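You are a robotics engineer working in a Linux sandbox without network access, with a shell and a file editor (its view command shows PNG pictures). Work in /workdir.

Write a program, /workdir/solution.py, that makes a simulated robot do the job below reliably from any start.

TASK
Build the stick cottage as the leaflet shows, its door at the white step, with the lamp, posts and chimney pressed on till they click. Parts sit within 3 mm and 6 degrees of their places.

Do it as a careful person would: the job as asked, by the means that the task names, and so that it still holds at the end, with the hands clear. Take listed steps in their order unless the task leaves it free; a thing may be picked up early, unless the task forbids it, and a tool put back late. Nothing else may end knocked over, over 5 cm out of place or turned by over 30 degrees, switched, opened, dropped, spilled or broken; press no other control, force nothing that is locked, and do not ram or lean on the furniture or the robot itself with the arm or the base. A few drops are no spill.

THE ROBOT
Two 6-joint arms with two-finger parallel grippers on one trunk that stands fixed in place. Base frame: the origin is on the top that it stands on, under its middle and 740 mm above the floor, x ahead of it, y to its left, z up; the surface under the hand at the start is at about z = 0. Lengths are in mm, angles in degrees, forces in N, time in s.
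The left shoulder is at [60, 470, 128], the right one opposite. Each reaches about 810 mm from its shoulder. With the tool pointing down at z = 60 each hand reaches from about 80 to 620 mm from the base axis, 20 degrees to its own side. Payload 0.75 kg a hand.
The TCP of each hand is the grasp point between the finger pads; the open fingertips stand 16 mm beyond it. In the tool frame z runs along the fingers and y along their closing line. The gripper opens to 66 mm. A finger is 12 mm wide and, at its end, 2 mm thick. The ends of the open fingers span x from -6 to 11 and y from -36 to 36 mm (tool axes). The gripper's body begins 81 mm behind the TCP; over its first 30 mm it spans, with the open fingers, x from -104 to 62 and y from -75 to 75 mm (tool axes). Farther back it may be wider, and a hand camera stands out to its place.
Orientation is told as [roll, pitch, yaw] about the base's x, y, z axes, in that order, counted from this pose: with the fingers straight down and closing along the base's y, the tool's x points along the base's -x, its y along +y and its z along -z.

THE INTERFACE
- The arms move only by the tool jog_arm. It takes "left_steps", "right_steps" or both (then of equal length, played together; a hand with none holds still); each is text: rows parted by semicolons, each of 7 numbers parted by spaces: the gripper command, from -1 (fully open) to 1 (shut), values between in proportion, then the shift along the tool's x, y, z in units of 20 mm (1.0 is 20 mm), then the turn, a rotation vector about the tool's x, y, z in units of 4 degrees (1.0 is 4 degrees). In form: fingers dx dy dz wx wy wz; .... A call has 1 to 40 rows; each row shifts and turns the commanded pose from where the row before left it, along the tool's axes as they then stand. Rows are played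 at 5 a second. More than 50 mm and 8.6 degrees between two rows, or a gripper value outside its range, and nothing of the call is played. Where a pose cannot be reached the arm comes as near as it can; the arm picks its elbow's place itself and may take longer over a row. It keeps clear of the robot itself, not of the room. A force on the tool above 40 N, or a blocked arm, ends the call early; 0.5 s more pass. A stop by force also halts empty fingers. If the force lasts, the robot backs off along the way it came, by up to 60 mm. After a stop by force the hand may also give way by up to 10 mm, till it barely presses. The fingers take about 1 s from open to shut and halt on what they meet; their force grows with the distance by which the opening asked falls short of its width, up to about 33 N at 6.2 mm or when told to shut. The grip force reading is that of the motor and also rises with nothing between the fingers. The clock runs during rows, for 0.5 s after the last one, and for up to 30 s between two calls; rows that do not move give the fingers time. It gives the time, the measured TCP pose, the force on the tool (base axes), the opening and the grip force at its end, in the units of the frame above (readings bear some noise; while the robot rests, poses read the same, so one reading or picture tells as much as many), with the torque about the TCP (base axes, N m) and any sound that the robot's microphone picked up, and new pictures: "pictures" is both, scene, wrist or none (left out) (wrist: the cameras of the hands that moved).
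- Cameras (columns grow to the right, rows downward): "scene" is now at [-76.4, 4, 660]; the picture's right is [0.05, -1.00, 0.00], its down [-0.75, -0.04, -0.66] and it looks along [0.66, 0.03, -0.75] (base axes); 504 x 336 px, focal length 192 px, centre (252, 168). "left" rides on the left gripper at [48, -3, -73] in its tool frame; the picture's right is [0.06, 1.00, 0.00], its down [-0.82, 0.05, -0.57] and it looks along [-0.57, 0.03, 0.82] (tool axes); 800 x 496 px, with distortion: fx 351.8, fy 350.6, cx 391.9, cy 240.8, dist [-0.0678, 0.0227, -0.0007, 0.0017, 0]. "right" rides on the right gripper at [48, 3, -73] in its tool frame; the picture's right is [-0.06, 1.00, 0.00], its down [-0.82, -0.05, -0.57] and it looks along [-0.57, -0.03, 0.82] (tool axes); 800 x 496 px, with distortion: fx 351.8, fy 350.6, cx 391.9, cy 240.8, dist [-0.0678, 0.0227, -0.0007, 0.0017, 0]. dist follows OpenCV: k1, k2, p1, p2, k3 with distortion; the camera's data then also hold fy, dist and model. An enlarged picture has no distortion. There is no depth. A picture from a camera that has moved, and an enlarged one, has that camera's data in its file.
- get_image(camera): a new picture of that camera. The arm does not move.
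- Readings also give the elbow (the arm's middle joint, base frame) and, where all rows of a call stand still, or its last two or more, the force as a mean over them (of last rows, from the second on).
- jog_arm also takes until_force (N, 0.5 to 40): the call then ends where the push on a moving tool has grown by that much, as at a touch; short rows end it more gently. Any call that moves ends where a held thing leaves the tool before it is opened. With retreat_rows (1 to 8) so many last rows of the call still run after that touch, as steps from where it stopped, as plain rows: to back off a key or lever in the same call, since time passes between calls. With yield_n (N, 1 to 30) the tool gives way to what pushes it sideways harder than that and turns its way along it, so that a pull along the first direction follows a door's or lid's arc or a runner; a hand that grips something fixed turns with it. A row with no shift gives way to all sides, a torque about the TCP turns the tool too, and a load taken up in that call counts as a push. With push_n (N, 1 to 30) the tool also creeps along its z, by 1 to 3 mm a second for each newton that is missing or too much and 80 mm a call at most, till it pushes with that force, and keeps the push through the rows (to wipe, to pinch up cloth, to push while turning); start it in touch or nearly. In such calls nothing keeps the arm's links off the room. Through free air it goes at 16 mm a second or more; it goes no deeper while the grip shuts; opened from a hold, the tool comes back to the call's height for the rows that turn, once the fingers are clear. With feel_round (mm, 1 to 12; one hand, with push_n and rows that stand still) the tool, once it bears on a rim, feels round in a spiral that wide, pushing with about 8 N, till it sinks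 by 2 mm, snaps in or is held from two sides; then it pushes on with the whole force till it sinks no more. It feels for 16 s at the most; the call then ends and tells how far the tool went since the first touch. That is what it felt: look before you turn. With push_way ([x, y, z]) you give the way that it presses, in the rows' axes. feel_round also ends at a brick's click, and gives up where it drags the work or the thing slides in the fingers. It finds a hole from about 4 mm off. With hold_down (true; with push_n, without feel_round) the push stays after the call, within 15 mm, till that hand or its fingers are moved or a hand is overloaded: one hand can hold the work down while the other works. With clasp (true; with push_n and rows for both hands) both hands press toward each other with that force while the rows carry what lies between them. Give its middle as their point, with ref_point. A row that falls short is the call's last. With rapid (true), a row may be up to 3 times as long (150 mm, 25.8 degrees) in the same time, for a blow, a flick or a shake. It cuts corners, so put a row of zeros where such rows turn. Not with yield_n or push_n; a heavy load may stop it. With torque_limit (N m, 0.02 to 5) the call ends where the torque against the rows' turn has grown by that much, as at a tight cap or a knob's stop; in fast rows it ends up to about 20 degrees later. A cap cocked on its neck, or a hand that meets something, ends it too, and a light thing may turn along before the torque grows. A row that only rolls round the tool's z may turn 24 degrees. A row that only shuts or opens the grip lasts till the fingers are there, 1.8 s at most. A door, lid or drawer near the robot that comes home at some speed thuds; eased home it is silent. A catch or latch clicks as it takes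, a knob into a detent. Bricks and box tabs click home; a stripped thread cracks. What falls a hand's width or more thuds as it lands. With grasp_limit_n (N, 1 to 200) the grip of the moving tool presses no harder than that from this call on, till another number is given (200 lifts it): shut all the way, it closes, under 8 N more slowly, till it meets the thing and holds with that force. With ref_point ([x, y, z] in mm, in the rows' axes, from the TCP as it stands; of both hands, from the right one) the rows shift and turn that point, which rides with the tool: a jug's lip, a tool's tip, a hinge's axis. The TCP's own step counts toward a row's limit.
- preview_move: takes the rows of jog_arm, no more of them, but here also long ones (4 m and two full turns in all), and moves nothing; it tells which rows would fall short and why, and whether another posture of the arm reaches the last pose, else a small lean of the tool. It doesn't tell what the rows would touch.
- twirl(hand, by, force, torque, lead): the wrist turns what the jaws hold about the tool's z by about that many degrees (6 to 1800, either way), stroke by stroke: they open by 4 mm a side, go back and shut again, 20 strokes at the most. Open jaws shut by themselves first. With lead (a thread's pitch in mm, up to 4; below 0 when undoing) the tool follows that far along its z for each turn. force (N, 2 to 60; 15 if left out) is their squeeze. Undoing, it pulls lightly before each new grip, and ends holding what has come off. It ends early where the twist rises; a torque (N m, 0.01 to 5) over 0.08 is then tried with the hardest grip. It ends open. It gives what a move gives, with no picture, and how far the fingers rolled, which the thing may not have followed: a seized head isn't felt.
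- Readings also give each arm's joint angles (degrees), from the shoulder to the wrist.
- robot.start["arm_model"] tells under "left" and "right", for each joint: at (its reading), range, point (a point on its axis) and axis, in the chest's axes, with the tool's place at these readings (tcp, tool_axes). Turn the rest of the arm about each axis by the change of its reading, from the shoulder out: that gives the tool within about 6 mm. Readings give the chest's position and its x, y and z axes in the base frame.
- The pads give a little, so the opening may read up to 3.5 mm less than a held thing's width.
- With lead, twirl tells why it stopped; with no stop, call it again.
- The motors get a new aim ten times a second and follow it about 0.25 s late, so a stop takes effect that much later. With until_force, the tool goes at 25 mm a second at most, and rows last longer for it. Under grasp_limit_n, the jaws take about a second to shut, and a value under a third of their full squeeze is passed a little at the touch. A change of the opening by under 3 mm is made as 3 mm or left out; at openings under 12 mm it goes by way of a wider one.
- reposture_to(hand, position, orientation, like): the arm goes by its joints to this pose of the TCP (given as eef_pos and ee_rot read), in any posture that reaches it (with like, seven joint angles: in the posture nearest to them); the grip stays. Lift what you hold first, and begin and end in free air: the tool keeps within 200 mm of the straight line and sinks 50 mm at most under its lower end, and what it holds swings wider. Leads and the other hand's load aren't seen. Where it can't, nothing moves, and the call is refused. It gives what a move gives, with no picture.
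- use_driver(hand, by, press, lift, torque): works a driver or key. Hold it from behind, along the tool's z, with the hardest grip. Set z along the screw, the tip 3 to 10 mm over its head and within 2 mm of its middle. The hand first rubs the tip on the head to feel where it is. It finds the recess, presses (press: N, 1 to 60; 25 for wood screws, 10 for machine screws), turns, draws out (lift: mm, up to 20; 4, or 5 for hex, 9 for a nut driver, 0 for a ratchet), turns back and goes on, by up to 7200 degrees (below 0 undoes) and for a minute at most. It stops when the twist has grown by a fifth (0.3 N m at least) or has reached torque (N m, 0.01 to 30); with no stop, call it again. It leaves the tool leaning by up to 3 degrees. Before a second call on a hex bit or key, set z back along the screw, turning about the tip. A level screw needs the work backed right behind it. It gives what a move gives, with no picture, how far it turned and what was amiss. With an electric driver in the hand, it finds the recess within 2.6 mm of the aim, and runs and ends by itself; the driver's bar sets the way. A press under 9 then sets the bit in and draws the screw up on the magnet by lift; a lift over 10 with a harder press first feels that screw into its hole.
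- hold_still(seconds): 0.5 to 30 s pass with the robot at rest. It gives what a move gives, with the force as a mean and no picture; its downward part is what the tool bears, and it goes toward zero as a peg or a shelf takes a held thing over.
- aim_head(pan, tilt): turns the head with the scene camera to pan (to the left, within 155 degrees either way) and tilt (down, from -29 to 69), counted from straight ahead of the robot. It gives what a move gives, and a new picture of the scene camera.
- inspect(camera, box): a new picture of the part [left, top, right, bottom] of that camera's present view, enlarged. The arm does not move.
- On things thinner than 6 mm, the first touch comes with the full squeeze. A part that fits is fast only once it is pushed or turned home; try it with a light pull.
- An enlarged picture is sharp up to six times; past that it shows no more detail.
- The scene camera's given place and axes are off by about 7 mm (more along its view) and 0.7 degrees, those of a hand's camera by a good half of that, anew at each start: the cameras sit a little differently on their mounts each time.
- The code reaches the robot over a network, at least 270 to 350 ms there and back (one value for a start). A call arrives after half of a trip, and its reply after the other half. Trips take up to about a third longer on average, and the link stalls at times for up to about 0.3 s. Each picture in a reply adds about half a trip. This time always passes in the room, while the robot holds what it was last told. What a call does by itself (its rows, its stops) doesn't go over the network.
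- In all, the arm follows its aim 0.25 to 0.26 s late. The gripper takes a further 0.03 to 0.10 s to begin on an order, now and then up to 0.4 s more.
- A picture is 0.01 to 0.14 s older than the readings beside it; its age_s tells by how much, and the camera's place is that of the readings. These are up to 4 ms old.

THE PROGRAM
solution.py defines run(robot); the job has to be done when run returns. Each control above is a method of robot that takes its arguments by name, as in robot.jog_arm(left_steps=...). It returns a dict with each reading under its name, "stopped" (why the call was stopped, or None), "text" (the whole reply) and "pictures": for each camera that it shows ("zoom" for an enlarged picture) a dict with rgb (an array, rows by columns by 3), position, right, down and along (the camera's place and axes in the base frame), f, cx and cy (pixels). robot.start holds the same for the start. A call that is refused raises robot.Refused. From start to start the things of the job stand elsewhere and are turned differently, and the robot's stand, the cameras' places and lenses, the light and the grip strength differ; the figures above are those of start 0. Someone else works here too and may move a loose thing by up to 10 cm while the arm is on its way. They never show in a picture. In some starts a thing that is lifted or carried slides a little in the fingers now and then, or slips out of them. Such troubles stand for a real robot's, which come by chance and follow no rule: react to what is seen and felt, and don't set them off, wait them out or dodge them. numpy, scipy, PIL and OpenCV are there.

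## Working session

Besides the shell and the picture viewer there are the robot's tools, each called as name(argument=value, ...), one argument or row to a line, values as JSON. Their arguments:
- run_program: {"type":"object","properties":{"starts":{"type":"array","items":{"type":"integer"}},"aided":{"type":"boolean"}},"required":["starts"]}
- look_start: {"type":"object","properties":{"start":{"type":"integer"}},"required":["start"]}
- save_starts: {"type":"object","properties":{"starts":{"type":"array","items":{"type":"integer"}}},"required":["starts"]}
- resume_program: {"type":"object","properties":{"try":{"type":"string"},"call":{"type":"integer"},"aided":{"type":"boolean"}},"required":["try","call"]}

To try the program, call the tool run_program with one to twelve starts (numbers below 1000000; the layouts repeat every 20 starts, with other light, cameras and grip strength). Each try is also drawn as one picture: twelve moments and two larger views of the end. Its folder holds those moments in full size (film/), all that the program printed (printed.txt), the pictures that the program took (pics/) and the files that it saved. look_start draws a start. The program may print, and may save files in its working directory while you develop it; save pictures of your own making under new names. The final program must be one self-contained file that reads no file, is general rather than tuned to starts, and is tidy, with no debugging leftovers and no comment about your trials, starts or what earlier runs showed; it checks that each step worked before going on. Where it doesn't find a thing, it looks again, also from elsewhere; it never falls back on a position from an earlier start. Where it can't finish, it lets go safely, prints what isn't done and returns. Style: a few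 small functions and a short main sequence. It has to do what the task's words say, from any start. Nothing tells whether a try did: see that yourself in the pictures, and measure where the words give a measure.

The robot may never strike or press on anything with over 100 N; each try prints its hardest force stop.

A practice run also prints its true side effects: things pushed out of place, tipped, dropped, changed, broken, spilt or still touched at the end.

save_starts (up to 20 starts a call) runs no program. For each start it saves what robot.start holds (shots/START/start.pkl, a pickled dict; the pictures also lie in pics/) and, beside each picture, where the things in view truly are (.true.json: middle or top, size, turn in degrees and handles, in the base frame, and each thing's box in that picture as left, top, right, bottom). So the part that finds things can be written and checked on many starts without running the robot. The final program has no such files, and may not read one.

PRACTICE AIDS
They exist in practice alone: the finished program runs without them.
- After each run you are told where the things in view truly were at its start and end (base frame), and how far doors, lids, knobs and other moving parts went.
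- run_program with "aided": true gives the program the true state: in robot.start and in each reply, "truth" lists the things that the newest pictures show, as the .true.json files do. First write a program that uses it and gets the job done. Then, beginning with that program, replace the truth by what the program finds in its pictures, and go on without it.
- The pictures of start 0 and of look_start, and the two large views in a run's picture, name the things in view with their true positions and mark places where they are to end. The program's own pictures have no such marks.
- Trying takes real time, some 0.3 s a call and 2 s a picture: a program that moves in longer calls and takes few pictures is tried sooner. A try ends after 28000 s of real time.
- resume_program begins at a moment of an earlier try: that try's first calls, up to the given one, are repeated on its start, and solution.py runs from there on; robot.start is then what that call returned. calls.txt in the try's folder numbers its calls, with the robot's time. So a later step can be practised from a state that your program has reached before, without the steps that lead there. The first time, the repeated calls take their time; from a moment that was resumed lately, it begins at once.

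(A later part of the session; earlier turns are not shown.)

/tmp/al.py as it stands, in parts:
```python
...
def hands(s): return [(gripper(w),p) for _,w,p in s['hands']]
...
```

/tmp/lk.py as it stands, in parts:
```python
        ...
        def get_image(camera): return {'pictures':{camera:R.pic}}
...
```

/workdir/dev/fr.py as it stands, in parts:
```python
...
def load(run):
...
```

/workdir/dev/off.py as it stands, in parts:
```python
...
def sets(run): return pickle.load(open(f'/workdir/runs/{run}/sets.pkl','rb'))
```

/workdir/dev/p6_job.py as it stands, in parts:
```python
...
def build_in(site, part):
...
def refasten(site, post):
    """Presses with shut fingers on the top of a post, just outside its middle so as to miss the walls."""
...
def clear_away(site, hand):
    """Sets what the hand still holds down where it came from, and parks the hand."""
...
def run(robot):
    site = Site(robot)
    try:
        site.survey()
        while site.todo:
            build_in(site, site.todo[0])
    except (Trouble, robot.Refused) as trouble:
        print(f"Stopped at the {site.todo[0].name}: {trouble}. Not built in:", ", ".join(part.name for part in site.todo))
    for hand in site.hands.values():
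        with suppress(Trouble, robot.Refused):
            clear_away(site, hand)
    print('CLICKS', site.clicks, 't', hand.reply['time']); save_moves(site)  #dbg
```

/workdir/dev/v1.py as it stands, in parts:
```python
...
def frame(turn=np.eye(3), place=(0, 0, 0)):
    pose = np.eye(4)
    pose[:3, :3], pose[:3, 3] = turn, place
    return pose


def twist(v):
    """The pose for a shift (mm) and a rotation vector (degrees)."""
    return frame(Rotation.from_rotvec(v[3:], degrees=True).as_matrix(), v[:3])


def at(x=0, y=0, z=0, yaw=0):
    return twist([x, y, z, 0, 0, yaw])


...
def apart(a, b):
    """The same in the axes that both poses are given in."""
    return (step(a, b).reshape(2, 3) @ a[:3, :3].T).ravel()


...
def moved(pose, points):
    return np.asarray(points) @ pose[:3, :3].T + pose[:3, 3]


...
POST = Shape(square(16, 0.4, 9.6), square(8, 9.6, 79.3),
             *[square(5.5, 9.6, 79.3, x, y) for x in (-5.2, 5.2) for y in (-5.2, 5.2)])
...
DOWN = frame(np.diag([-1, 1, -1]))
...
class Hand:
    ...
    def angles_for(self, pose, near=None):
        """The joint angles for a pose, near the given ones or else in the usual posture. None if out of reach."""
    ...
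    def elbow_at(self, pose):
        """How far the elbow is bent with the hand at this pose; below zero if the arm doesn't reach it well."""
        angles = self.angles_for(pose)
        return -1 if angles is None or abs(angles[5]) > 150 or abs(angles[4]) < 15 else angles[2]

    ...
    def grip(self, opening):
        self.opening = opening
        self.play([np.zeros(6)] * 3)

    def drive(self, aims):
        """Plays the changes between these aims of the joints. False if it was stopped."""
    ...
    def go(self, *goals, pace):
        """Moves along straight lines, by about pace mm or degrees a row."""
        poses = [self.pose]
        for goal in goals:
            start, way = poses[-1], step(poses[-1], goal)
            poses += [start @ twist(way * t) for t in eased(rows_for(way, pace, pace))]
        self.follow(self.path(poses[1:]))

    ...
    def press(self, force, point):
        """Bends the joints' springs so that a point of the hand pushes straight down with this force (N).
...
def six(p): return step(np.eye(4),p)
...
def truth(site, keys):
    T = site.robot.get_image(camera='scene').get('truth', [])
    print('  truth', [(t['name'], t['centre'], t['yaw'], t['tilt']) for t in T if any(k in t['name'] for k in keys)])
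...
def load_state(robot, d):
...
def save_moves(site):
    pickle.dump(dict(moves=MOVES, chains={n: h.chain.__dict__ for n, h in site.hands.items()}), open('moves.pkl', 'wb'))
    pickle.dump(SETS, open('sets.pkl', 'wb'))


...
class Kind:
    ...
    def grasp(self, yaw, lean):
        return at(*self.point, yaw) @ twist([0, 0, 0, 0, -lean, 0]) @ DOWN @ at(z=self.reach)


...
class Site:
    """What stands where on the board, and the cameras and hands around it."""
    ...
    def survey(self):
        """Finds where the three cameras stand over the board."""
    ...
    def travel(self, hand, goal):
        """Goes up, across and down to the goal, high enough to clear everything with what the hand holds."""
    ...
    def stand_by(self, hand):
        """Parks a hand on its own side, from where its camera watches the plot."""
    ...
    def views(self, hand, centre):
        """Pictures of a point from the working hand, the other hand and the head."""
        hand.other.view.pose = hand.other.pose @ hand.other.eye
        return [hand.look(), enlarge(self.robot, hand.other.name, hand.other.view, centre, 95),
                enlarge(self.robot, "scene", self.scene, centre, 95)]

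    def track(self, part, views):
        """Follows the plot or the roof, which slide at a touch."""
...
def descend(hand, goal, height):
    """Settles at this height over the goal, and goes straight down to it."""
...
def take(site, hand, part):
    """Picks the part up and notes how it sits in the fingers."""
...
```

resume_program(
  try="050_start4006",
  call=284,
)

```text
start 4006: the program ran to its end; ended at 717 s after 79 calls; force stops 0; side effects: none; picture: runs/053_start4006/film.png
truly, at the start (base frame, mm): cottage plot middle [364.0, -20.0, 29.0], turned -90.0 degrees; plain wall middle [426.0, 285.0, 54.0], turned 0.0 degrees; window wall middle [309.0, 225.0, 54.0], turned 0.0 degrees; window wall middle [426.0, -335.0, 54.0], turned 0.0 degrees; door wall middle [309.0, -335.0, 54.0], turned 0.0 degrees; cottage roof middle [409.0, -215.0, 50.0], turned -90.0 degrees; battery puck lamp middle [274.0, -170.0, 32.0], turned -90.0 degrees; grooved post middle [319.0, 105.0, 59.0], turned -90.0 degrees; grooved post middle [409.0, 105.0, 59.0], turned -90.0 degrees; grooved post middle [319.0, 160.0, 59.0], turned -90.0 degrees; grooved post middle [409.0, 160.0, 59.0], turned -90.0 degrees; chimney stack middle [274.0, -255.0, 34.0], turned -90.0 degrees; blue craft board middle [364.0, -20.0, 16.0], turned -90.0 degrees; stick cottage leaflet middle [638.0, -30.0, 133.0], turned -93.0 degrees
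truly, at the end (base frame, mm): cottage plot middle [349.0, -19.0, 29.0], turned -88.0 degrees; plain wall middle [394.0, -17.0, 68.0], turned -88.0 degrees; window wall middle [347.0, 26.0, 68.0], turned 2.0 degrees; window wall middle [351.0, -64.0, 68.0], turned 2.0 degrees; door wall middle [304.0, -20.0, 68.0], turned 92.0 degrees; cottage roof middle [409.0, -215.0, 50.0], turned -90.0 degrees; battery puck lamp middle [349.0, -19.0, 46.0], turned -88.0 degrees; grooved post middle [305.0, -65.0, 63.0], turned -87.0 degrees; grooved post middle [395.0, -63.0, 63.0], turned -88.0 degrees; grooved post middle [303.0, 25.0, 63.0], turned -88.0 degrees; grooved post middle [393.0, 27.0, 63.0], turned -88.0 degrees; chimney stack middle [274.0, -255.0, 34.0], turned -90.0 degrees; blue craft board middle [364.0, -20.0, 16.0], turned -90.0 degrees; stick cottage leaflet middle [638.0, -30.0, 133.0], turned -93.0 degrees
0), (-1, 90), (-1, 180), (np.float64(48.20116952025935), 270)]
back left post [(np.float64(43.56546585037896), 0), (np.float64(26.172734217712367), 90), (np.float64(28.108705024318397), 180), (np.float64(44.55791223004106), 270)]
front left post [(np.float64(63.03855109510522), 0), (-1, 90), (np.float64(64.0757195388208), 180), (np.float64(62.108527551871035), 270)]
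  in [ 0.34 -0.63 57.95 -0.06 -0.19  0.18]
     plot plot [-0.87  3.68  0.24] 1 0.79
     held change [ 0.2  -0.16 -0.42 -0.07 -0.08 -0.07] 0.86 1
  in by sight [ 0.32 -0.05 57.55  0.01 -0.23  0.02]
  ends [-40.55  -0.34  57.54  40.45  -0.31  57.55]
  down [-0.7   0.81  0.37  0.01  0.07  0.02]
     plot plot [-1.25  3.69  0.19] 1 0.75
  FINAL door wall [ 0.42 -0.12  0.23 -0.36  0.21  0.08] 0.96
loose 0 5
     plot plot [-1.14  3.94  0.47] 1 0.77
  drag 0 [ 0.81 -2.    0.34 -1.06 -0.42  0.2 ] [3.8, -6.9, 9.1]
  drag 4 [ 0.83 -2.23  0.44 -1.16 -0.52  0.22] [-4.6, 11.3, 1.9]
      !! 616.8 None ['heard: pop'] w 0.0
  drag 8 [-2.37 -6.99  0.86 -1.26 -0.73  0.2 ] [-4.2, 10.9, 1.4]
      !! 618.3 None ['heard: snap'] w 0.0
LOOSE 0
     plot plot [-1.9   1.59  1.76] 1 0.77
  drag 0 [ 0.27 -2.2   0.62 -1.28 -0.58  0.15] [0.9, -2.0, 8.0]
  drag 4 [ 0.39 -3.16  0.61 -1.47 -0.69  0.17] [-6.1, 12.8, 4.0]
  drag 8 [-0.07 -5.43  0.54 -1.28 -0.69  0.49] [-5.5, 12.6, 2.4]
  drag 10 [-0.22 -7.15  0.56 -1.28 -0.8   0.63] [-5.0, 12.7, 2.5]
  drag 12 [-0.27 -7.96  0.58 -1.28 -0.9   0.86] [-4.3, 12.7, 2.3]
  drag 14 [ -3.83 -11.17  -0.8   -1.28  -1.01   0.69] [-3.7, 9.6, 2.4]
LOOSE 0
     plot plot [-5.07 -4.22  4.99] 2 0.8
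  drag 0 [-0.04 -1.22 -0.99 -0.84 -0.24 -0.05] [0.0, -2.4, 13.3]
  drag 4 [-0.33 -0.93 -1.1  -1.69 -0.75  0.2 ] [4.1, -6.6, 10.4]
  drag 8 [-1.76  1.88 -1.01 -2.17 -1.01  0.37] [5.5, -9.2, 10.0]
  drag 10 [-3.22  4.53 -1.09 -2.06 -1.1   0.45] [6.7, -10.1, 9.7]
  drag 12 [-4.41  6.05 -1.29 -2.06 -1.11  0.54] [6.4, -9.3, 9.8]
  drag 14 [-5.6   7.77 -1.39 -2.07 -1.1   0.53] [7.1, -8.3, 9.4]
LOOSE 0
     plot plot [-11.28   3.86   4.07] 2 0.8
  drag 0 [ 1.32 -5.16  0.41 -1.75 -0.49  0.13] [2.8, -7.1, 7.6]
  drag 4 [ 1.33 -5.16  0.51 -1.75 -0.49  0.23] [-4.6, 11.3, -0.4]
  drag 8 [ 0.88 -7.75 -0.76 -1.65 -0.6   0.57] [-3.5, 9.0, 0.6]
  drag 10 [-0.81 -8.96 -3.33 -1.36 -0.57  0.58] [-4.1, 11.3, -0.8]
  drag 12 [ -3.08 -11.65  -3.12  -1.27  -0.56   0.49] [-3.5, 12.0, -2.5]
  drag 14 [ -9.35 -15.26  -3.31  -1.28  -0.56  -0.  ] [-3.2, 8.3, -0.9]
LOOSE 0
     plot plot [-15.4    0.95   1.77] 1 0.79
END 0
```

```bash
cd /workdir; for d in runs/0{3,4,5}*; do n=$(grep -c "pop" $d/printed.txt 2>/dev/null); [ "${n:-0}" -gt 0 ] && echo "$d: $(grep -E "heard|=====|FINAL" $d/printed.txt | sed -E "s/.*!! ([0-9.]+).*heard: ([^']*)'.*/\2@\1/; s/===== (.*) lean.*/[\1]/; s/ *FINAL.*/F/" | tr '\n' ' ' | grep -oE '\[[a-z ]*\] [^[]*pop[^[]*' | tr '\n' ' ')"; done | cut -c1-400
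```

```text
runs/030_start4: 
runs/031_start4: 
runs/034_start15: 
runs/035_start4: 
runs/036_start1: [chimney] snap, pop, pop@735.2 F  
runs/036_start2: [door wall] pop@576.3 snap@577.9 F  
runs/040_start10: [chimney] snap, pop@688.1 snap@690.7 F  
runs/041_start2011: [door wall] pop@615.4 F  
runs/042_start2012: 
runs/050_start4006: [plain wall] pop@365.4 snap@372.1 F  
runs/051_start4006: 
runs/053_start4006: 
```

```bash
cd /workdir; ./lg 041_start2011 | grep -E '^door|^roof|^chim' | cut -c1-900; grep -A14 -B12 'pop' runs/041_start2011/printed.txt | cut -c1-140
```

```text
door wall lean 15 t 562.3: seen 0.86 0.0 seen 0.94 0.0 <4/2> !pop in [-1.3 -2.8 55.5] down [0.0 4. 3.9] FINAL [-0.1 -0.1 -0.3 -0.1 -0.0 -0.1] 0.89
roof lean 25 t 626.0: seen 0.93 0.0 seen 0.87 0.0 <11/3> in [-0.8 1.2 2.5] FINAL [-0.7 0.6 0.1 0.1 -0. -0.3] 0.81
chimney lean 15 t 716.2: seen 0.92 0.0 seen 0.9 0.0 <2/2> in [-0.5 0.6 8.3] | AGAIN <3/2> in [-0.7 -1.0 7.0] | AGAIN <2/2> in [-0.0 1.3 8.6] | AGAIN <2/2> in [0.3 0.9 8.2] | AGAIN <3/3> in [0.1 1.3 8.6] | AGAIN <3/2> in [-0.3 0.9 8.] | AGAIN | Stopped at the chimney: it does not go into its seat. Not built in: chimney | CLICKS 4 t 905.0
  at grasp [ 1.01 -0.48  0.41 -0.25 -0.38 -0.08]
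  held [ 2.08  0.4   3.37  0.56  0.02 -0.03] w 2.8
     plot plot [-11.95   7.32   1.25] 1 0.74
     held change [ 0.47 -0.43  0.5  -0.51 -0.51  0.04] 0.81 5
   by sight   [ 0.81  1.   -9.53 -0.06  0.28 -0.23]
   by reading [-0.73 -1.96 -2.89 -0.45  0.37  0.15]
   by reading [-1.96 -0.85 -1.89 -0.45  0.46  0.29]
   by reading [ 0.95 -0.23 -0.46 -0.45  0.46  0.21]
   by reading [ 0.26 -0.53  0.15 -0.25  0.27  0.24]
     plot plot [-11.92   7.34   1.27] 1 0.75
     held change [-0.48  0.   -0.11  0.03  0.31 -0.07] 0.82 5
   by sight   [0.32 0.04 0.26 0.06 0.24 0.33]
      !! 615.4 None ['heard: pop'] w 2.8
  in [-1.27 -2.8  55.55 -0.38 -0.13 -0.08]
     plot plot [-12.54   5.95   2.07] 1 0.74
     held change [ 0.14 -0.14 -0.29 -0.03 -0.1  -0.02] 0.9 1
  in by sight [-0.33 -0.55 55.27 -0.27 -0.18 -0.91]
  ends [-41.03   0.99  55.47  39.96  -0.29  55.08]
  down [ 0.03  4.    3.9   0.63 -0.02  0.04]
     plot plot [-12.5    8.3    1.24] 1 0.74
  FINAL door wall [-0.06 -0.06 -0.27 -0.07 -0.01 -0.07] 0.89
===== roof lean 25 t 626.0
  seen [-0.02 -0.19 -0.09 -0.13 -0.08 -0.03] 0.93 0.0
  seen [ 0.03  0.25 -0.04  0.16  0.04  0.11] 0.87 0.0
  at grasp [-0.86  0.6  -1.36 -0.1  -0.13  0.16]
  held [ 0.34 -0.19 -0.65 -0.1  -0.31  0.07] w 5.0
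     plot plot [-12.43   8.3    1.28] 1 0.8
```

save_starts(
  starts=[2011],
)

```text
shots/2011: start.pkl, pics/000_scene.true.json, pics/000_right.true.json, pics/000_left.true.json
```

```bash
cd /workdir; ls runs/041_start2011 | grep -v '^k0'; awk '$2>612 && $2<632' runs/041_start2011/calls.txt; grep -E '=====' runs/041_start2011/printed.txt
```

```text
calls.txt
film
film.png
pics
printed.txt
sets.pkl
solution.py
state_lined.pkl
293 615.4 s jog_arm
294 615.7 s get_image
295 616.3 s inspect
296 616.7 s inspect
297 621.5 s jog_arm
298 623.6 s jog_arm
299 626.0 s jog_arm
300 626.4 s get_image
301 626.9 s inspect
302 627.5 s inspect
303 630.6 s jog_arm
===== lamp lean 10 t 18.0
===== back right post lean 20 t 112.1
===== front right post lean 0 t 182.0
===== back left post lean 0 t 256.4
===== front left post lean 0 t 313.7
===== plain wall lean 10 t 379.1
===== left window wall lean 0 t 436.1
===== right window wall lean 15 t 508.0
===== door wall lean 15 t 562.3
===== roof lean 25 t 626.0
===== chimney lean 15 t 716.2
```

```bash
cd /workdir; python3 - <<'E'
p='/workdir/dev/p6_job.py'; s=open(p).read()
s=s.replace('''            build_in(site, site.todo[0])
''','''            build_in(site, site.todo[0])
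''')
open(p,'w').write(s)
E
cat > dev/n.py <<'E'
def save_state(*a): pass
def keep(*a): pass
def run(robot):
    d = pickle.load(open('/workdir/runs/041_start2011/state_lined.pkl', 'rb'))
    s = [s for s in pickle.load(open("/workdir/runs/041_start2011/sets.pkl", "rb")) if s["name"] == 'door wall'][-1]
    d['built'] = d['built'][:9]
    d['parts'] = {'plot': (s['plot'], None, None, None)}
    d['hands']['right']['opening'] = 16
    site = load_state(robot, d)
    posts = [p for p in site.done if p.shape is POST]
    for p, lean in zip(posts, (20, 0, 0, 0)):
        cands = [(site.hands['left'].elbow_at(at(z=26) @ site.plot.pose @ p.place @ p.kind.grasp(y, lean)), y) for y in range(0, 360, 90)]
        p.grasp = p.kind.grasp(max(cands)[1], lean)
    print('loose', site.loose, site.clicks)
    for other in posts:
        if site.loose: refasten(site, other); print('   after', other.name, site.loose)
    while site.todo: build_in(site, site.todo[0])
    for hand in site.hands.values(): clear_away(site, hand)
    print('END', site.loose)
E
./mk r2.py n.py
```

```text
(no output)
```

resume_program(
  try="041_start2011",
  call=302,
)

```text
start 2011: the program crashed; ended at 631 s after 3 calls; force stops 0; side effects: none; picture: runs/055_start2011/film.png
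truly, at the start (base frame, mm): cottage plot middle [364.0, 30.0, 29.0], turned -90.0 degrees; plain wall middle [426.0, 335.0, 54.0], turned 0.0 degrees; window wall middle [309.0, 275.0, 54.0], turned 0.0 degrees; window wall middle [426.0, -285.0, 54.0], turned 0.0 degrees; door wall middle [309.0, -285.0, 54.0], turned 0.0 degrees; cottage roof middle [409.0, -165.0, 50.0], turned -90.0 degrees; battery puck lamp middle [274.0, -120.0, 32.0], turned -90.0 degrees; grooved post middle [319.0, 155.0, 59.0], turned -90.0 degrees; grooved post middle [409.0, 155.0, 59.0], turned -90.0 degrees; grooved post middle [319.0, 210.0, 59.0], turned -90.0 degrees; grooved post middle [409.0, 210.0, 59.0], turned -90.0 degrees; chimney stack middle [274.0, -205.0, 34.0], turned -90.0 degrees; blue craft board middle [364.0, 30.0, 16.0], turned -90.0 degrees; stick cottage leaflet middle [641.0, 65.0, 133.0], turned -86.0 degrees
truly, at the end (base frame, mm): cottage plot middle [351.0, 39.0, 29.0], turned -89.0 degrees; plain wall middle [397.0, 39.0, 68.0], turned -88.0 degrees; window wall middle [350.0, 83.0, 68.0], turned 1.0 degrees; window wall middle [353.0, -6.0, 68.0], turned 1.0 degrees; door wall middle [306.0, 38.0, 68.0], turned 91.0 degrees; cottage roof middle [409.0, -165.0, 50.0], turned -90.0 degrees; battery puck lamp middle [351.0, 39.0, 46.0], turned -89.0 degrees; grooved post middle [307.0, -7.0, 63.0], turned -88.0 degrees; grooved post middle [397.0, -5.0, 63.0], turned -89.0 degrees; grooved post middle [305.0, 83.0, 63.0], turned -89.0 degrees; grooved post middle [395.0, 85.0, 63.0], turned -89.0 degrees; chimney stack middle [274.0, -205.0, 34.0], turned -90.0 degrees; blue craft board middle [364.0, 30.0, 16.0], turned -90.0 degrees; stick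 cottage leaflet middle [641.0, 65.0, 133.0], turned -86.0 degrees
loose 1 4
Traceback (most recent call last):
  File "solution.py", line 1280, in run
    if site.loose: refasten(site, other); print('   after', other.name, site.loose)
                   ~~~~~~~~^^^^^^^^^^^^^
  File "solution.py", line 1173, in refasten
    site.stand_by(hand.other)
    ~~~~~~~~~~~~~^^^^^^^^^^^^
  File "solution.py", line 871, in stand_by
    self.travel(hand, park)
    ~~~~~~~~~~~^^^^^^^^^^^^
  File "solution.py", line 864, in travel
    hand.swing(across[0], across[-1], end)
    ~~~~~~~~~~^^^^^^^^^^^^^^^^^^^^^^^^^^^^
  File "solution.py", line 614, in swing
    self.follow(path[1:])
    ~~~~~~~~~~~^^^^^^^^^^
  File "solution.py", line 605, in follow
    if not self.drive(aims):
           ~~~~~~~~~~^^^^^^
  File "solution.py", line 590, in drive
    self.play(steps[first:first + 40])
    ~~~~~~~~~^^^^^^^^^^^^^^^^^^^^^^^^^
  File "solution.py", line 1213, in play
    for s in steps: self.cmd = self.cmd @ twist(s)
                               ^^^^^^^^
AttributeError: 'Hand' object has no attribute 'cmd'
```

```bash
cd /workdir; ./mk n.py
```

```text
(no output)
```

resume_program(
  try="041_start2011",
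  call=302,
)

```text
start 2011: the program ran to its end; ended at 878 s after 117 calls; force stops 0; side effects: none; picture: runs/056_start2011/film.png
truly, at the start (base frame, mm): cottage plot middle [364.0, 30.0, 29.0], turned -90.0 degrees; plain wall middle [426.0, 335.0, 54.0], turned 0.0 degrees; window wall middle [309.0, 275.0, 54.0], turned 0.0 degrees; window wall middle [426.0, -285.0, 54.0], turned 0.0 degrees; door wall middle [309.0, -285.0, 54.0], turned 0.0 degrees; cottage roof middle [409.0, -165.0, 50.0], turned -90.0 degrees; battery puck lamp middle [274.0, -120.0, 32.0], turned -90.0 degrees; grooved post middle [319.0, 155.0, 59.0], turned -90.0 degrees; grooved post middle [409.0, 155.0, 59.0], turned -90.0 degrees; grooved post middle [319.0, 210.0, 59.0], turned -90.0 degrees; grooved post middle [409.0, 210.0, 59.0], turned -90.0 degrees; chimney stack middle [274.0, -205.0, 34.0], turned -90.0 degrees; blue craft board middle [364.0, 30.0, 16.0], turned -90.0 degrees; stick cottage leaflet middle [641.0, 65.0, 133.0], turned -86.0 degrees
truly, at the end (base frame, mm): cottage plot middle [351.0, 39.0, 29.0], turned -89.0 degrees; plain wall middle [397.0, 39.0, 68.0], turned -88.0 degrees; window wall middle [350.0, 84.0, 68.0], turned 2.0 degrees; window wall middle [353.0, -6.0, 68.0], turned 1.0 degrees; door wall middle [306.0, 37.0, 68.0], turned 91.0 degrees; cottage roof middle [351.0, 40.0, 125.0], turned -88.0 degrees; battery puck lamp middle [351.0, 39.0, 46.0], turned -89.0 degrees; grooved post middle [307.0, -8.0, 63.0], turned -88.0 degrees; grooved post middle [397.0, -5.0, 63.0], turned -89.0 degrees; grooved post middle [305.0, 82.0, 63.0], turned -89.0 degrees; grooved post middle [395.0, 85.0,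 63.0], turned -89.0 degrees; chimney stack middle [352.0, 9.0, 160.0], turned -88.0 degrees; blue craft board middle [364.0, 30.0, 16.0], turned -90.0 degrees; stick cottage leaflet middle [641.0, 65.0, 133.0], turned -86.0 degrees
 0.24  0.5  -0.09]
   after back left post 1
     plot plot [-12.97   8.32   1.33] 1 0.77
  on top front left post [ 0.54 -1.02  0.35 -0.43 -0.3   0.23]
  press 8 [-0.29 -0.12 -2.46  0.27  0.2   0.24]
  press 15 [-0.08  0.33 -3.54  0.77  0.5   0.16]
  press 19 [-0.13 -0.44 -3.46  0.87  0.7   0.17]
   after front left post 1
===== roof lean 25 t 766.5
  seen [ 0.09 -0.25 -0.14 -0.12 -0.05  0.09] 0.91 0.0
  seen [-0.06  0.38 -0.03  0.16  0.01 -0.02] 0.91 0.0
  at grasp [ 0.5  -0.93  0.42  0.32  0.2  -0.04]
  held [-0.12 -1.12  1.06 -0.23  0.22 -0.02] w 5.0
     plot plot [-12.5    8.19   1.35] 1 0.79
     held change [ 0.15 -0.04  0.15  0.05 -0.16  0.02] 0.81 5
   by sight   [  0.58  -1.15 -12.82   0.35   0.38   0.14]
   by reading [-0.27  1.9   3.26 -0.36 -0.16  0.34]
   by reading [ 0.16 -0.29  2.54 -0.15 -0.35  0.43]
   by reading [ 0.09 -0.12 -1.17 -0.06 -0.44  0.36]
     plot plot [-12.48   8.19   1.31] 1 0.77
     held change [-0.08 -0.13 -0.27 -0.06  0.02  0.05] 0.79 5
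   by sight   [ 0.33  0.12 -0.66  0.05 -0.45  0.25]
  in [-1.31  0.25  3.36  0.15  0.44  0.09]
     plot plot [-12.48   8.21   1.31] 1 0.82
     held change [ 0.08 -0.07  0.26  0.06 -0.02 -0.09] 0.79 1
  in by sight [-1.14  0.15  3.64  0.21  0.42 -0.01]
  down [-1.14  0.15  3.64  0.21  0.42 -0.01]
     plot plot [-12.76   8.26   1.4 ] 1 0.89
  FINAL roof [-1.19 -0.02  0.21  0.04 -0.02 -0.  ] 0.85
===== chimney lean 15 t 821.0
  seen [-0.07  0.08 -0.1   0.15  0.02  0.19] 0.94 0.0
  seen [ 0.06  0.1  -0.06 -0.09 -0.08 -0.08] 0.9 0.0
  at grasp [-0.34 -0.98  0.84 -0.07 -0.28  0.17]
  held [ 0.12 -1.09  1.2  -0.29 -0.18 -0.28] w 17.0
     plot roof [-13.8    8.33   1.44] 1 0.77
     held change [ 0.02 -0.25  0.39  0.39 -0.04 -0.26] 0.83 5
   by sight   [ -0.92   0.58 -10.05  -0.29   0.2    0.3 ]
   by reading [-0.2   0.13  0.43  0.22 -0.39  0.39]
     plot roof [-13.81   8.34   1.46] 1 0.74
     held change [-0.06  0.08 -0.01  0.14  0.11  0.3 ] 0.81 5
   by sight   [-0.13  0.01  0.57  0.08 -0.48  0.11]
  in [-0.19 -0.29  4.32 -0.17  0.38  0.21]
     plot roof [-13.82   8.22   1.46] 1 0.75
     held change [ 0.1  -0.12  0.14 -0.04 -0.12 -0.37] 0.82 1
  in by sight [-0.07 -0.16  4.56 -0.19  0.25 -0.19]
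  down [-0.07 -0.16  4.56 -0.19  0.25 -0.19]
  press 5 [ 0.56  0.39  1.87 -0.28  0.24  0.1 ]
      !! 864.3 None ['heard: snap'] w 17.0
  press 15 [ 0.24  0.79  0.58 -0.28  0.33  0.32]
     plot roof [-13.08   9.29   1.62] 1 0.73
  FINAL chimney [ 0.05  0.09  0.34  0.42 -0.3   0.  ] 0.88
END 1
```

```bash
cd /workdir; head -40 runs/056_start2011/printed.txt | cut -c1-150; grep -E "heard" runs/041_start2011/printed.txt
```

```text
loose 1 4
      look right True [-0.09  0.4  -0.58  0.3   0.04 -0.11] [ 0.02 -0.03 -0.02  0.01  0.01 -0.01]
      look left True [-2.48 -0.27  0.72 -0.24  0.01  0.11] [-0.12  0.07 -0.04 -0.03 -0.01  0.04]
     plot plot [-12.8    8.53   1.23] 1 0.76
  on top back right post [ 1.15 -0.47  0.91 -0.13 -0.24  0.07]
  press 8 [ 2.09 -1.4  -1.33  0.18 -0.05 -0.08]
      !! 664.0 None ['heard: pop'] w 0.0
  press 15 [ 4.12 -1.77 -3.73  0.28 -0.14 -0.15]
      !! 666.6 None ['heard: snap'] w 0.0
  press 19 [ 3.87 -1.99 -2.07  0.59 -0.05 -0.56]
   after back right post 1
      look left True [ 0.43  0.01  0.31 -0.02  0.16 -0.08] [-0.   -0.    0.02  0.   -0.   -0.  ]
     plot plot [-12.68   8.79   1.4 ] 1 0.76
  on top front right post [ 0.07  0.55  0.58  0.21 -0.03  0.01]
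  press 8 [-1.07  1.73 -2.42  0.82  0.47  0.  ]
  press 15 [-1.21  1.68 -3.44  1.02  0.57 -0.  ]
  press 19 [-0.94  1.21 -3.16  1.12  0.67  0.  ]
   after front right post 1
     plot plot [-12.97   8.31   1.32] 1 0.78
  on top back left post [-1.12 -0.04  0.29  0.14 -0.1  -0.2 ]
  press 8 [-1.44  0.15 -3.48  0.44  0.29 -0.19]
  press 15 [-1.27 -0.38 -3.58  0.34  0.39 -0.19]
  press 19 [-1.49 -0.6  -3.48  0.24  0.5  -0.09]
   after back left post 1
     plot plot [-12.97   8.32   1.33] 1 0.77
  on top front left post [ 0.54 -1.02  0.35 -0.43 -0.3   0.23]
  press 8 [-0.29 -0.12 -2.46  0.27  0.2   0.24]
  press 15 [-0.08  0.33 -3.54  0.77  0.5   0.16]
  press 19 [-0.13 -0.44 -3.46  0.87  0.7   0.17]
   after front left post 1
===== roof lean 25 t 766.5
  seen [ 0.09 -0.25 -0.14 -0.12 -0.05  0.09] 0.91 0.0
  seen [-0.06  0.38 -0.03  0.16  0.01 -0.02] 0.91 0.0
  at grasp [ 0.5  -0.93  0.42  0.32  0.2  -0.04]
  held [-0.12 -1.12  1.06 -0.23  0.22 -0.02] w 5.0
     plot plot [-12.5    8.19   1.35] 1 0.79
     held change [ 0.15 -0.04  0.15  0.05 -0.16  0.02] 0.81 5
   by sight   [  0.58  -1.15 -12.82   0.35   0.38   0.14]
   by reading [-0.27  1.9   3.26 -0.36 -0.16  0.34]
   by reading [ 0.16 -0.29  2.54 -0.15 -0.35  0.43]
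      !! 99.0 None ['heard: snap'] w 38.2
      !! 177.0 None ['heard: snap'] w 15.0
      !! 252.3 None ['heard: snap'] w 15.0
      !! 309.2 None ['heard: snap'] w 15.0
      !! 375.1 None ['heard: snap'] w 15.2
      !! 615.4 None ['heard: pop'] w 2.8
```

```bash
cd /workdir; cat > dev/n.py <<'E'
def save_state(*a): pass
def keep(*a): pass
class Spy:
    def __init__(s, r): s.r = r
    def __getattr__(s, n):
        a = getattr(s.r, n)
        if n in ('start', 'Refused'): return a
        def f(**k):
            out = a(**k)
            if 'heard' in out['text'] and n != 'jog_arm': print('   HEARD IN', n, out['text'][:300])
            return out
        return f
def run(robot):
    robot = Spy(robot)
    d = pickle.load(open('/workdir/runs/041_start2011/state_lined.pkl', 'rb'))
    s = [s for s in pickle.load(open("/workdir/runs/041_start2011/sets.pkl", "rb")) if s["name"] == 'door wall'][-1]
    d['built'] = d['built'][:9]
    d['parts'] = {'plot': (s['plot'], None, None, None)}
    d['hands']['right']['opening'] = 16
    site = load_state(robot, d)
    r = robot.get_image(camera='scene'); print(list(r), r['text'][:600]); print([t for t in r['truth'] if 'post' in t['name']][0])
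    posts = [p for p in site.done if p.shape is POST]
    left = site.hands['left']
    site.stand_by(left.other)
    truth(site, ('post', 'plot'))
    for post in (posts[1], posts[3], posts[2]):
        cands = [(left.elbow_at(at(z=26) @ site.plot.pose @ post.place @ post.kind.grasp(y, 0)), y) for y in range(0, 360, 90)]
        post.grasp = post.kind.grasp(max(cands)[1], 0)
        left.grip(0)
        tip = frame((post.place @ post.grasp)[:3, :3], post.place[:3, 3] * [1.05, 1.05, 1] + [0, 0, 83])
        for way in ((1, 0), (0, 1)):
            out = np.sign(post.place[:2, 3]) * way
            pops = left.pops
            site.travel(left, at(z=10) @ site.plot.pose @ tip)
            site.track(site.plot, site.views(left, moved(site.plot.pose, tip[:3, 3])))
            descend(left, site.plot.pose @ tip, 5)
            for dd in (0, 5, 10, 14, 18):
                if left.pops == pops:
                    left.drive([left.aim, left.angles_for(site.plot.pose @ at(*(out * dd), -22) @ tip, left.angles)])
                    print('  drag', post.name, way, dd, apart(site.plot.pose @ tip, left.pose)[:3], left.reply['left_contact_force'])
            left.drive([left.aim, left.angles_for(at(z=18) @ left.pose, left.angles)]); left.heading *= 0
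            print('LOOSE', site.loose)
            if left.pops > pops: break
    site.stand_by(left)
    truth(site, ('post', 'plot'))
E
./mk n.py
```

```text
(no output)
```

resume_program(
  try="041_start2011",
  call=302,
  aided=true,
)

```text
start 2011: the program ran to its end; ended at 805 s after 93 calls; force stops 0; side effects: none; picture: runs/057_start2011/film.png
truly, at the start (base frame, mm): cottage plot middle [364.0, 30.0, 29.0], turned -90.0 degrees; plain wall middle [426.0, 335.0, 54.0], turned 0.0 degrees; window wall middle [309.0, 275.0, 54.0], turned 0.0 degrees; window wall middle [426.0, -285.0, 54.0], turned 0.0 degrees; door wall middle [309.0, -285.0, 54.0], turned 0.0 degrees; cottage roof middle [409.0, -165.0, 50.0], turned -90.0 degrees; battery puck lamp middle [274.0, -120.0, 32.0], turned -90.0 degrees; grooved post middle [319.0, 155.0, 59.0], turned -90.0 degrees; grooved post middle [409.0, 155.0, 59.0], turned -90.0 degrees; grooved post middle [319.0, 210.0, 59.0], turned -90.0 degrees; grooved post middle [409.0, 210.0, 59.0], turned -90.0 degrees; chimney stack middle [274.0, -205.0, 34.0], turned -90.0 degrees; blue craft board middle [364.0, 30.0, 16.0], turned -90.0 degrees; stick cottage leaflet middle [641.0, 65.0, 133.0], turned -86.0 degrees
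truly, at the end (base frame, mm): cottage plot middle [351.0, 40.0, 29.0], turned -89.0 degrees; plain wall middle [396.0, 42.0, 68.0], turned -89.0 degrees; window wall middle [350.0, 85.0, 68.0], turned 1.0 degrees; window wall middle [352.0, -4.0, 68.0], turned 1.0 degrees; door wall middle [306.0, 40.0, 68.0], turned 91.0 degrees; cottage roof middle [409.0, -165.0, 50.0], turned -90.0 degrees; battery puck lamp middle [351.0, 40.0, 46.0], turned -89.0 degrees; grooved post middle [307.0, -5.0, 63.0], turned -89.0 degrees; grooved post middle [397.0, -4.0, 63.0], turned -89.0 degrees; grooved post middle [305.0, 84.0, 63.0], turned -90.0 degrees; grooved post middle [395.0, 86.0, 63.0], turned -89.0 degrees; chimney stack middle [274.0, -205.0, 34.0], turned -90.0 degrees; blue craft board middle [364.0, 30.0, 16.0], turned -90.0 degrees; stick cottage leaflet middle [641.0, 65.0, 133.0], turned -86.0 degrees
 -1.12 -3.56] [7.4, -7.3, 12.2]
  drag front right post (1, 0) 18 [-0.58 -1.06 -3.21] [9.4, -10.0, 10.3]
LOOSE 1
     plot plot [-14.48   7.92   0.62] 1 0.69
  drag front right post (0, 1) 0 [ 0.33 -2.99 -3.58] [1.5, -3.7, 13.0]
  drag front right post (0, 1) 5 [ 0.56 -5.73 -3.1 ] [-6.8, 11.6, 7.9]
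  drag front right post (0, 1) 10 [  0.55 -10.9   -2.36] [-6.3, 12.2, 7.4]
  drag front right post (0, 1) 14 [  0.93 -14.65  -2.33] [-6.1, 10.9, 7.6]
  drag front right post (0, 1) 18 [  1.23 -18.41  -2.  ] [-7.0, 11.3, 7.2]
LOOSE 1
      look left True [ 0.56  0.1   0.09 -0.12  0.05  0.02] [ 0.1   0.03  0.02 -0.01  0.02  0.01]
     plot plot [-14.21   5.02   1.18] 1 0.78
  drag front left post (1, 0) 0 [ 0.76 -2.26 -3.63] [-0.6, 3.1, 16.9]
  drag front left post (1, 0) 5 [ 0.76 -2.28 -3.66] [2.0, 0.2, 16.4]
  drag front left post (1, 0) 10 [ 0.65 -2.38 -3.6 ] [3.4, -1.2, 15.4]
  drag front left post (1, 0) 14 [ 0.37 -2.07 -3.23] [7.1, -4.9, 14.0]
  drag front left post (1, 0) 18 [-0.97 -1.64 -3.59] [8.7, -6.2, 13.2]
LOOSE 1
     plot plot [-17.41   7.32   2.05] 1 0.78
  drag front left post (0, 1) 0 [ 0.21 -1.33 -3.51] [-0.8, 2.5, 17.1]
  drag front left post (0, 1) 5 [ 0.29 -1.4  -3.52] [-0.2, -1.1, 17.4]
  drag front left post (0, 1) 10 [ 0.26 -1.11 -3.5 ] [2.6, -6.8, 15.0]
  drag front left post (0, 1) 14 [ 0.08  0.49 -3.46] [2.9, -9.2, 13.8]
  drag front left post (0, 1) 18 [-0.1   4.7  -2.57] [3.2, -9.7, 15.0]
LOOSE 1
     plot plot [-19.19  10.33   0.68] 1 0.78
  drag back left post (1, 0) 0 [ 1.84 -1.24 -3.58] [1.5, -1.0, 14.5]
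  drag back left post (1, 0) 5 [ 2.58 -2.01 -3.6 ] [-10.1, 10.4, 11.4]
  drag back left post (1, 0) 10 [ 6.33 -4.4  -3.32] [-10.7, 8.7, 10.8]
  drag back left post (1, 0) 14 [10.9  -4.57 -2.57] [-9.0, 8.2, 12.4]
  drag back left post (1, 0) 18 [15.14 -4.89 -2.15] [-8.0, 6.7, 11.9]
LOOSE 1
     plot plot [-13.59   6.48  -0.28] 2 0.8
  drag back left post (0, 1) 0 [ 0.64 -1.02 -3.69] [0.2, 0.4, 14.9]
  drag back left post (0, 1) 5 [ 0.72 -0.9  -3.66] [2.7, -4.0, 14.3]
  drag back left post (0, 1) 10 [ 0.4  -0.51 -3.59] [5.5, -8.0, 12.4]
  drag back left post (0, 1) 14 [ 0.24  2.46 -3.07] [5.9, -9.9, 11.2]
  drag back left post (0, 1) 18 [-0.02  5.36 -2.46] [6.9, -10.3, 12.2]
LOOSE 1
  truth [('cottage plot', [351.0, 40.0, 29.0], -89.0, 0), ('grooved post', [307.0, -5.0, 63.0], -89.0, 0), ('grooved post', [397.0, -4.0, 63.0], -89.0, 0), ('grooved post', [305.0, 84.0, 63.0], -90.0, 0), ('grooved post', [395.0, 86.0, 63.0], -89.0, 0)]
```

```bash
cd /workdir; python3 - <<'E'
p='/workdir/dev/n.py'; s=open(p).read()
s=s[:s.index("    for post in (posts[1], posts[3], posts[2]):")]
s+='''    for post in (posts[1], posts[3]):
        out = np.sign(post.place[:2, 3]); a = np.degrees(np.arctan2(out[1], out[0]))
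        cands = [(left.elbow_at(site.plot.pose @ at(*post.place[:2, 3], 100, y) @ twist([0, 0, 0, 0, -lean, 0]) @ DOWN) - lean, y, lean) for y in (a, a + 180) for lean in (0, 10)]
        _, y, lean = max(cands); print(cands)
        tip = at(*post.place[:2, 3] * 1.01, 75, y) @ twist([0, 0, 0, 0, -lean, 0]) @ DOWN
        left.grip(36)
        site.travel(left, at(z=26) @ site.plot.pose @ tip)
        site.track(site.plot, site.views(left, moved(site.plot.pose, tip[:3, 3])))
        descend(left, site.plot.pose @ tip, 18)
        left.grip(0); print(post.name, 'w', left.width)
        truth(site, ('post', 'plot'))
        left.go(at(z=5) @ left.pose, pace=2); print(apart(site.plot.pose @ tip, left.pose))
        truth(site, ('post', 'plot'))
        left.go(at(z=-5) @ left.pose, pace=2)
        truth(site, ('post', 'plot'))
        for f in (5, 15, 18, 21, 24):
            if site.loose: left.press(f, np.zeros(3)); print('press', f, apart(site.plot.pose @ tip, left.pose))
        left.grip(36); left.go(at(z=22) @ left.pose, pace=6)
        print('LOOSE', site.loose)
    site.stand_by(left)
    truth(site, ('post', 'plot'))
'''
s=s.replace("r = robot.get_image(camera='scene'); print(list(r), r['text'][:600]); print([t for t in r['truth'] if 'post' in t['name']][0])","")
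open(p,'w').write(s)
E
./mk n.py; head -12 runs/057_start2011/printed.txt | cut -c1-700
```

```text
['stopped', 'text', 'taken', 'truth', 'pictures'] taken
{'name': 'grooved post', 'centre': [307.0, -7.0, 63.0], 'size': [16.0, 16.0, 80.0], 'yaw': -88.0, 'tilt': 0, 'foot_top_z': [23.0, 103.0]}
      look right True [-0.07  0.38 -0.58  0.33  0.05 -0.09] [ 0.03 -0.04 -0.04  0.02  0.01 -0.01]
  truth [('cottage plot', [351.0, 39.0, 29.0], -89.0, 0), ('grooved post', [307.0, -7.0, 63.0], -88.0, 0), ('grooved post', [397.0, -5.0, 63.0], -89.0, 0), ('grooved post', [305.0, 83.0, 63.0], -89.0, 0), ('grooved post', [395.0, 85.0, 63.0], -89.0, 0)]
      look left True [-1.9   0.38  1.46 -0.21 -0.03 -0.  ] [ 0.05 -0.01 -0.01  0.    0.02 -0.  ]
     plot plot [-12.99   8.59   1.21] 1 0.73
  drag front right post (1, 0) 0 [ 1.   -2.65 -3.34] [2.0, -4.4, 13.1]
  drag front right post (1, 0) 5 [ 0.86 -1.26 -3.52] [3.6, -3.9, 12.2]
  drag front right post (1, 0) 10 [ 0.72 -1.28 -3.5 ] [5.0, -4.8, 11.5]
  drag front right post (1, 0) 14 [ 0.47 -1.12 -3.56] [7.4, -7.3, 12.2]
  drag front right post (1, 0) 18 [-0.58 -1.06 -3.21] [9.4, -10.0, 10.3]
LOOSE 1
```

resume_program(
  try="041_start2011",
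  call=302,
  aided=true,
)

```text
start 2011: the program ran to its end; ended at 735 s after 53 calls; force stops 0; side effects: none; picture: runs/058_start2011/film.png
truly, at the start (base frame, mm): cottage plot middle [364.0, 30.0, 29.0], turned -90.0 degrees; plain wall middle [426.0, 335.0, 54.0], turned 0.0 degrees; window wall middle [309.0, 275.0, 54.0], turned 0.0 degrees; window wall middle [426.0, -285.0, 54.0], turned 0.0 degrees; door wall middle [309.0, -285.0, 54.0], turned 0.0 degrees; cottage roof middle [409.0, -165.0, 50.0], turned -90.0 degrees; battery puck lamp middle [274.0, -120.0, 32.0], turned -90.0 degrees; grooved post middle [319.0, 155.0, 59.0], turned -90.0 degrees; grooved post middle [409.0, 155.0, 59.0], turned -90.0 degrees; grooved post middle [319.0, 210.0, 59.0], turned -90.0 degrees; grooved post middle [409.0, 210.0, 59.0], turned -90.0 degrees; chimney stack middle [274.0, -205.0, 34.0], turned -90.0 degrees; blue craft board middle [364.0, 30.0, 16.0], turned -90.0 degrees; stick cottage leaflet middle [641.0, 65.0, 133.0], turned -86.0 degrees
truly, at the end (base frame, mm): cottage plot middle [350.0, 38.0, 29.0], turned -89.0 degrees; plain wall middle [395.0, 39.0, 68.0], turned -88.0 degrees; window wall middle [349.0, 83.0, 68.0], turned 1.0 degrees; window wall middle [351.0, -7.0, 68.0], turned 1.0 degrees; door wall middle [305.0, 37.0, 68.0], turned 91.0 degrees; cottage roof middle [409.0, -165.0, 50.0], turned -90.0 degrees; battery puck lamp middle [350.0, 38.0, 46.0], turned -89.0 degrees; grooved post middle [306.0, -8.0, 63.0], turned -88.0 degrees; grooved post middle [396.0, -6.0, 63.0], turned -89.0 degrees; grooved post middle [304.0, 82.0, 63.0], turned -89.0 degrees; grooved post middle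 [394.0, 84.0, 63.0], turned -89.0 degrees; chimney stack middle [274.0, -205.0, 34.0], turned -90.0 degrees; blue craft board middle [364.0, 30.0, 16.0], turned -90.0 degrees; stick cottage leaflet middle [641.0, 65.0, 133.0], turned -86.0 degrees
oved post', [305.0, 83.0, 63.0], -89.0, 0), ('grooved post', [395.0, 85.0, 63.0], -89.0, 0)]
[-0.49 -0.55  9.01 -0.01  0.04  0.29]
  truth [('cottage plot', [348.0, 36.0, 33.0], -89.0, 3), ('grooved post', [305.0, -9.0, 71.0], -88.0, 3), ('grooved post', [395.0, -7.0, 68.0], -89.0, 3), ('grooved post', [303.0, 81.0, 68.0], -89.0, 3), ('grooved post', [393.0, 83.0, 65.0], -89.0, 3)]
  truth [('cottage plot', [350.0, 37.0, 29.0], -89.0, 1), ('grooved post', [307.0, -8.0, 65.0], -88.0, 1), ('grooved post', [396.0, -6.0, 64.0], -89.0, 1), ('grooved post', [304.0, 82.0, 64.0], -89.0, 1), ('grooved post', [394.0, 84.0, 63.0], -89.0, 1)]
press 5 [-0.16 -0.8   1.22 -0.08 -0.03  0.26]
press 15 [-0.14 -0.93 -0.27 -0.15 -0.1   0.26]
press 18 [ 0.04 -1.11 -1.48 -0.08 -0.03  0.26]
press 21 [ 0.06 -1.03 -1.67 -0.15 -0.1   0.25]
press 24 [-0.11  0.   -8.93  0.42  0.18  0.24]
LOOSE 1
[(-1, np.float64(135.0), 0), (-11, np.float64(135.0), 10), (np.float64(77.13957800103186), np.float64(315.0), 0), (np.float64(78.24092307801453), np.float64(315.0), 10)]
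     plot plot [-13.15   7.95   1.06] 1 0.77
front left post w 21.0
  truth [('cottage plot', [351.0, 38.0, 29.0], -89.0, 0), ('grooved post', [307.0, -8.0, 63.0], -88.0, 0), ('grooved post', [397.0, -6.0, 63.0], -89.0, 0), ('grooved post', [305.0, 82.0, 63.0], -89.0, 0), ('grooved post', [395.0, 84.0, 63.0], -89.0, 0)]
[-0.97  0.59  5.62  0.31  0.29  0.32]
  truth [('cottage plot', [349.0, 40.0, 31.0], -89.0, 1), ('grooved post', [306.0, -7.0, 65.0], -88.0, 1), ('grooved post', [396.0, -4.0, 64.0], -89.0, 1), ('grooved post', [304.0, 83.0, 67.0], -89.0, 1), ('grooved post', [394.0, 85.0, 66.0], -89.0, 1)]
  truth [('cottage plot', [350.0, 37.0, 29.0], -89.0, 0), ('grooved post', [307.0, -9.0, 63.0], -88.0, 0), ('grooved post', [396.0, -6.0, 63.0], -89.0, 0), ('grooved post', [304.0, 81.0, 63.0], -89.0, 0), ('grooved post', [394.0, 84.0, 63.0], -89.0, 0)]
press 5 [-0.48 -1.4   1.66 -0.26  0.15  0.25]
      !! 715.3 None ['heard: pop'] w 21.0
press 15 [-0.37 -1.53  1.37 -0.33  0.08  0.35]
      !! 717.9 None ['heard: snap'] w 21.0
press 18 [-0.37 -1.57  0.97 -0.47  0.08  0.33]
press 21 [-0.34 -1.28 -2.86 -0.12  0.29  0.34]
press 24 [-1.67 -0.06 -7.51  0.31  0.72  0.34]
LOOSE 1
  truth [('cottage plot', [350.0, 38.0, 29.0], -89.0, 0), ('grooved post', [306.0, -8.0, 63.0], -88.0, 0), ('grooved post', [396.0, -6.0, 63.0], -89.0, 0), ('grooved post', [304.0, 82.0, 63.0], -89.0, 0), ('grooved post', [394.0, 84.0, 63.0], -89.0, 0)]
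```

```bash
cd /workdir; cp dev_bak_2010/p5_site.py dev_bak_2010/p6_job.py dev_bak_2010/hooks.py dev/; grep -H -E "Looking again|Stopped at" runs/0[2-5]*/printed.txt | sed 's/printed.txt//' | cut -c1-170; echo; grep -l "=====" runs/*/printed.txt | wc -l; grep -l "FINAL chimney" runs/*/printed.txt | wc -l
```

```text
runs/022_start15/:Stopped at the back right post: the hand does not settle over its seat. Not built in: back right post, front right post, back left post, front left post
runs/022_start3/:Stopped at the lamp: it could not be put in place. Not built in: lamp, back right post, front right post, back left post, front left post, plain wall, le
runs/024_start15/:Stopped at the right window wall: it could not be put in place. Not built in: right window wall, door wall, roof, chimney
runs/024_start3/:Stopped at the right window wall: it could not be put in place. Not built in: right window wall, door wall, roof, chimney
runs/028_start15/:Stopped at the chimney: it does not go into its seat. Not built in: chimney
runs/028_start4/:Stopped at the chimney: the hand does not settle over its seat. Not built in: chimney
runs/040_start11/:Looking again, for with the back right post it is not where it was.
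runs/040_start11/:Looking again, for with the back right post the hand does not settle over its seat.
runs/040_start11/:Stopped at the back right post: the left arm does not reach that far. Not built in: back right post, front right post, back left post, front left post, 
runs/041_start2011/:Stopped at the chimney: it does not go into its seat. Not built in: chimney
runs/041_start2012/:Stopped at the chimney: it does not go into its seat. Not built in: chimney
runs/046_start2019/:Looking again, for with the back left post the plot is not where it was.
runs/046_start2019/:Stopped at the back left post: the plot is not seen standing on the board. Not built in: back left post, front left post, plain wall, left window wall
runs/049_start4001/:Looking again, for with the roof it is not where it was.
runs/050_start4007/:Looking again, for with the chimney it is not where it was.

49
34
```

```bash
cd /workdir; cat > dev/n.py <<'E'
def save_state(*a): pass
def keep(*a): pass
def run(robot):
    site = Site(robot)
    site.survey()
    rng = np.random.default_rng(int(abs(robot.start['left_eef_pos'][0]) * 10))
    lamp, right, left = site.todo[0], site.hands['right'], site.hands['left']
    home, place = lamp.pose, lamp.place
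    take(site, right, lamp)
    lamp.home = at(*[(-15, 50), (-30, -40), (15, 30)][rng.integers(3)]) @ lamp.home
    print('LAMP TO', six(lamp.home))
    clear_away(site, right)
    lamp.pose, lamp.place = home, place
    left.grip(0)
    tip = at(-45, 45, 27) @ DOWN
    site.travel(left, at(z=30) @ tip); descend(left, tip, 20)
    shift = [(55, 15), (-50, 20), (40, -15)][rng.integers(3)]
    left.go(at(*shift) @ tip, pace=4); left.go(at(z=40) @ left.pose, pace=6)
    site.stand_by(left)
    print('PLOT BY', shift)
    try:
        while site.todo:
            build_in(site, site.todo[0])
    except (Trouble, robot.Refused) as trouble:
        print(f"Stopped at the {site.todo[0].name}: {trouble}. Not built in:", ", ".join(part.name for part in site.todo))
    for hand in site.hands.values():
        with suppress(Trouble, robot.Refused):
            clear_away(site, hand)
    print('CLICKS', site.clicks, 't', hand.reply['time']); save_moves(site)
E
./mk n.py
```

```text
(no output)
```

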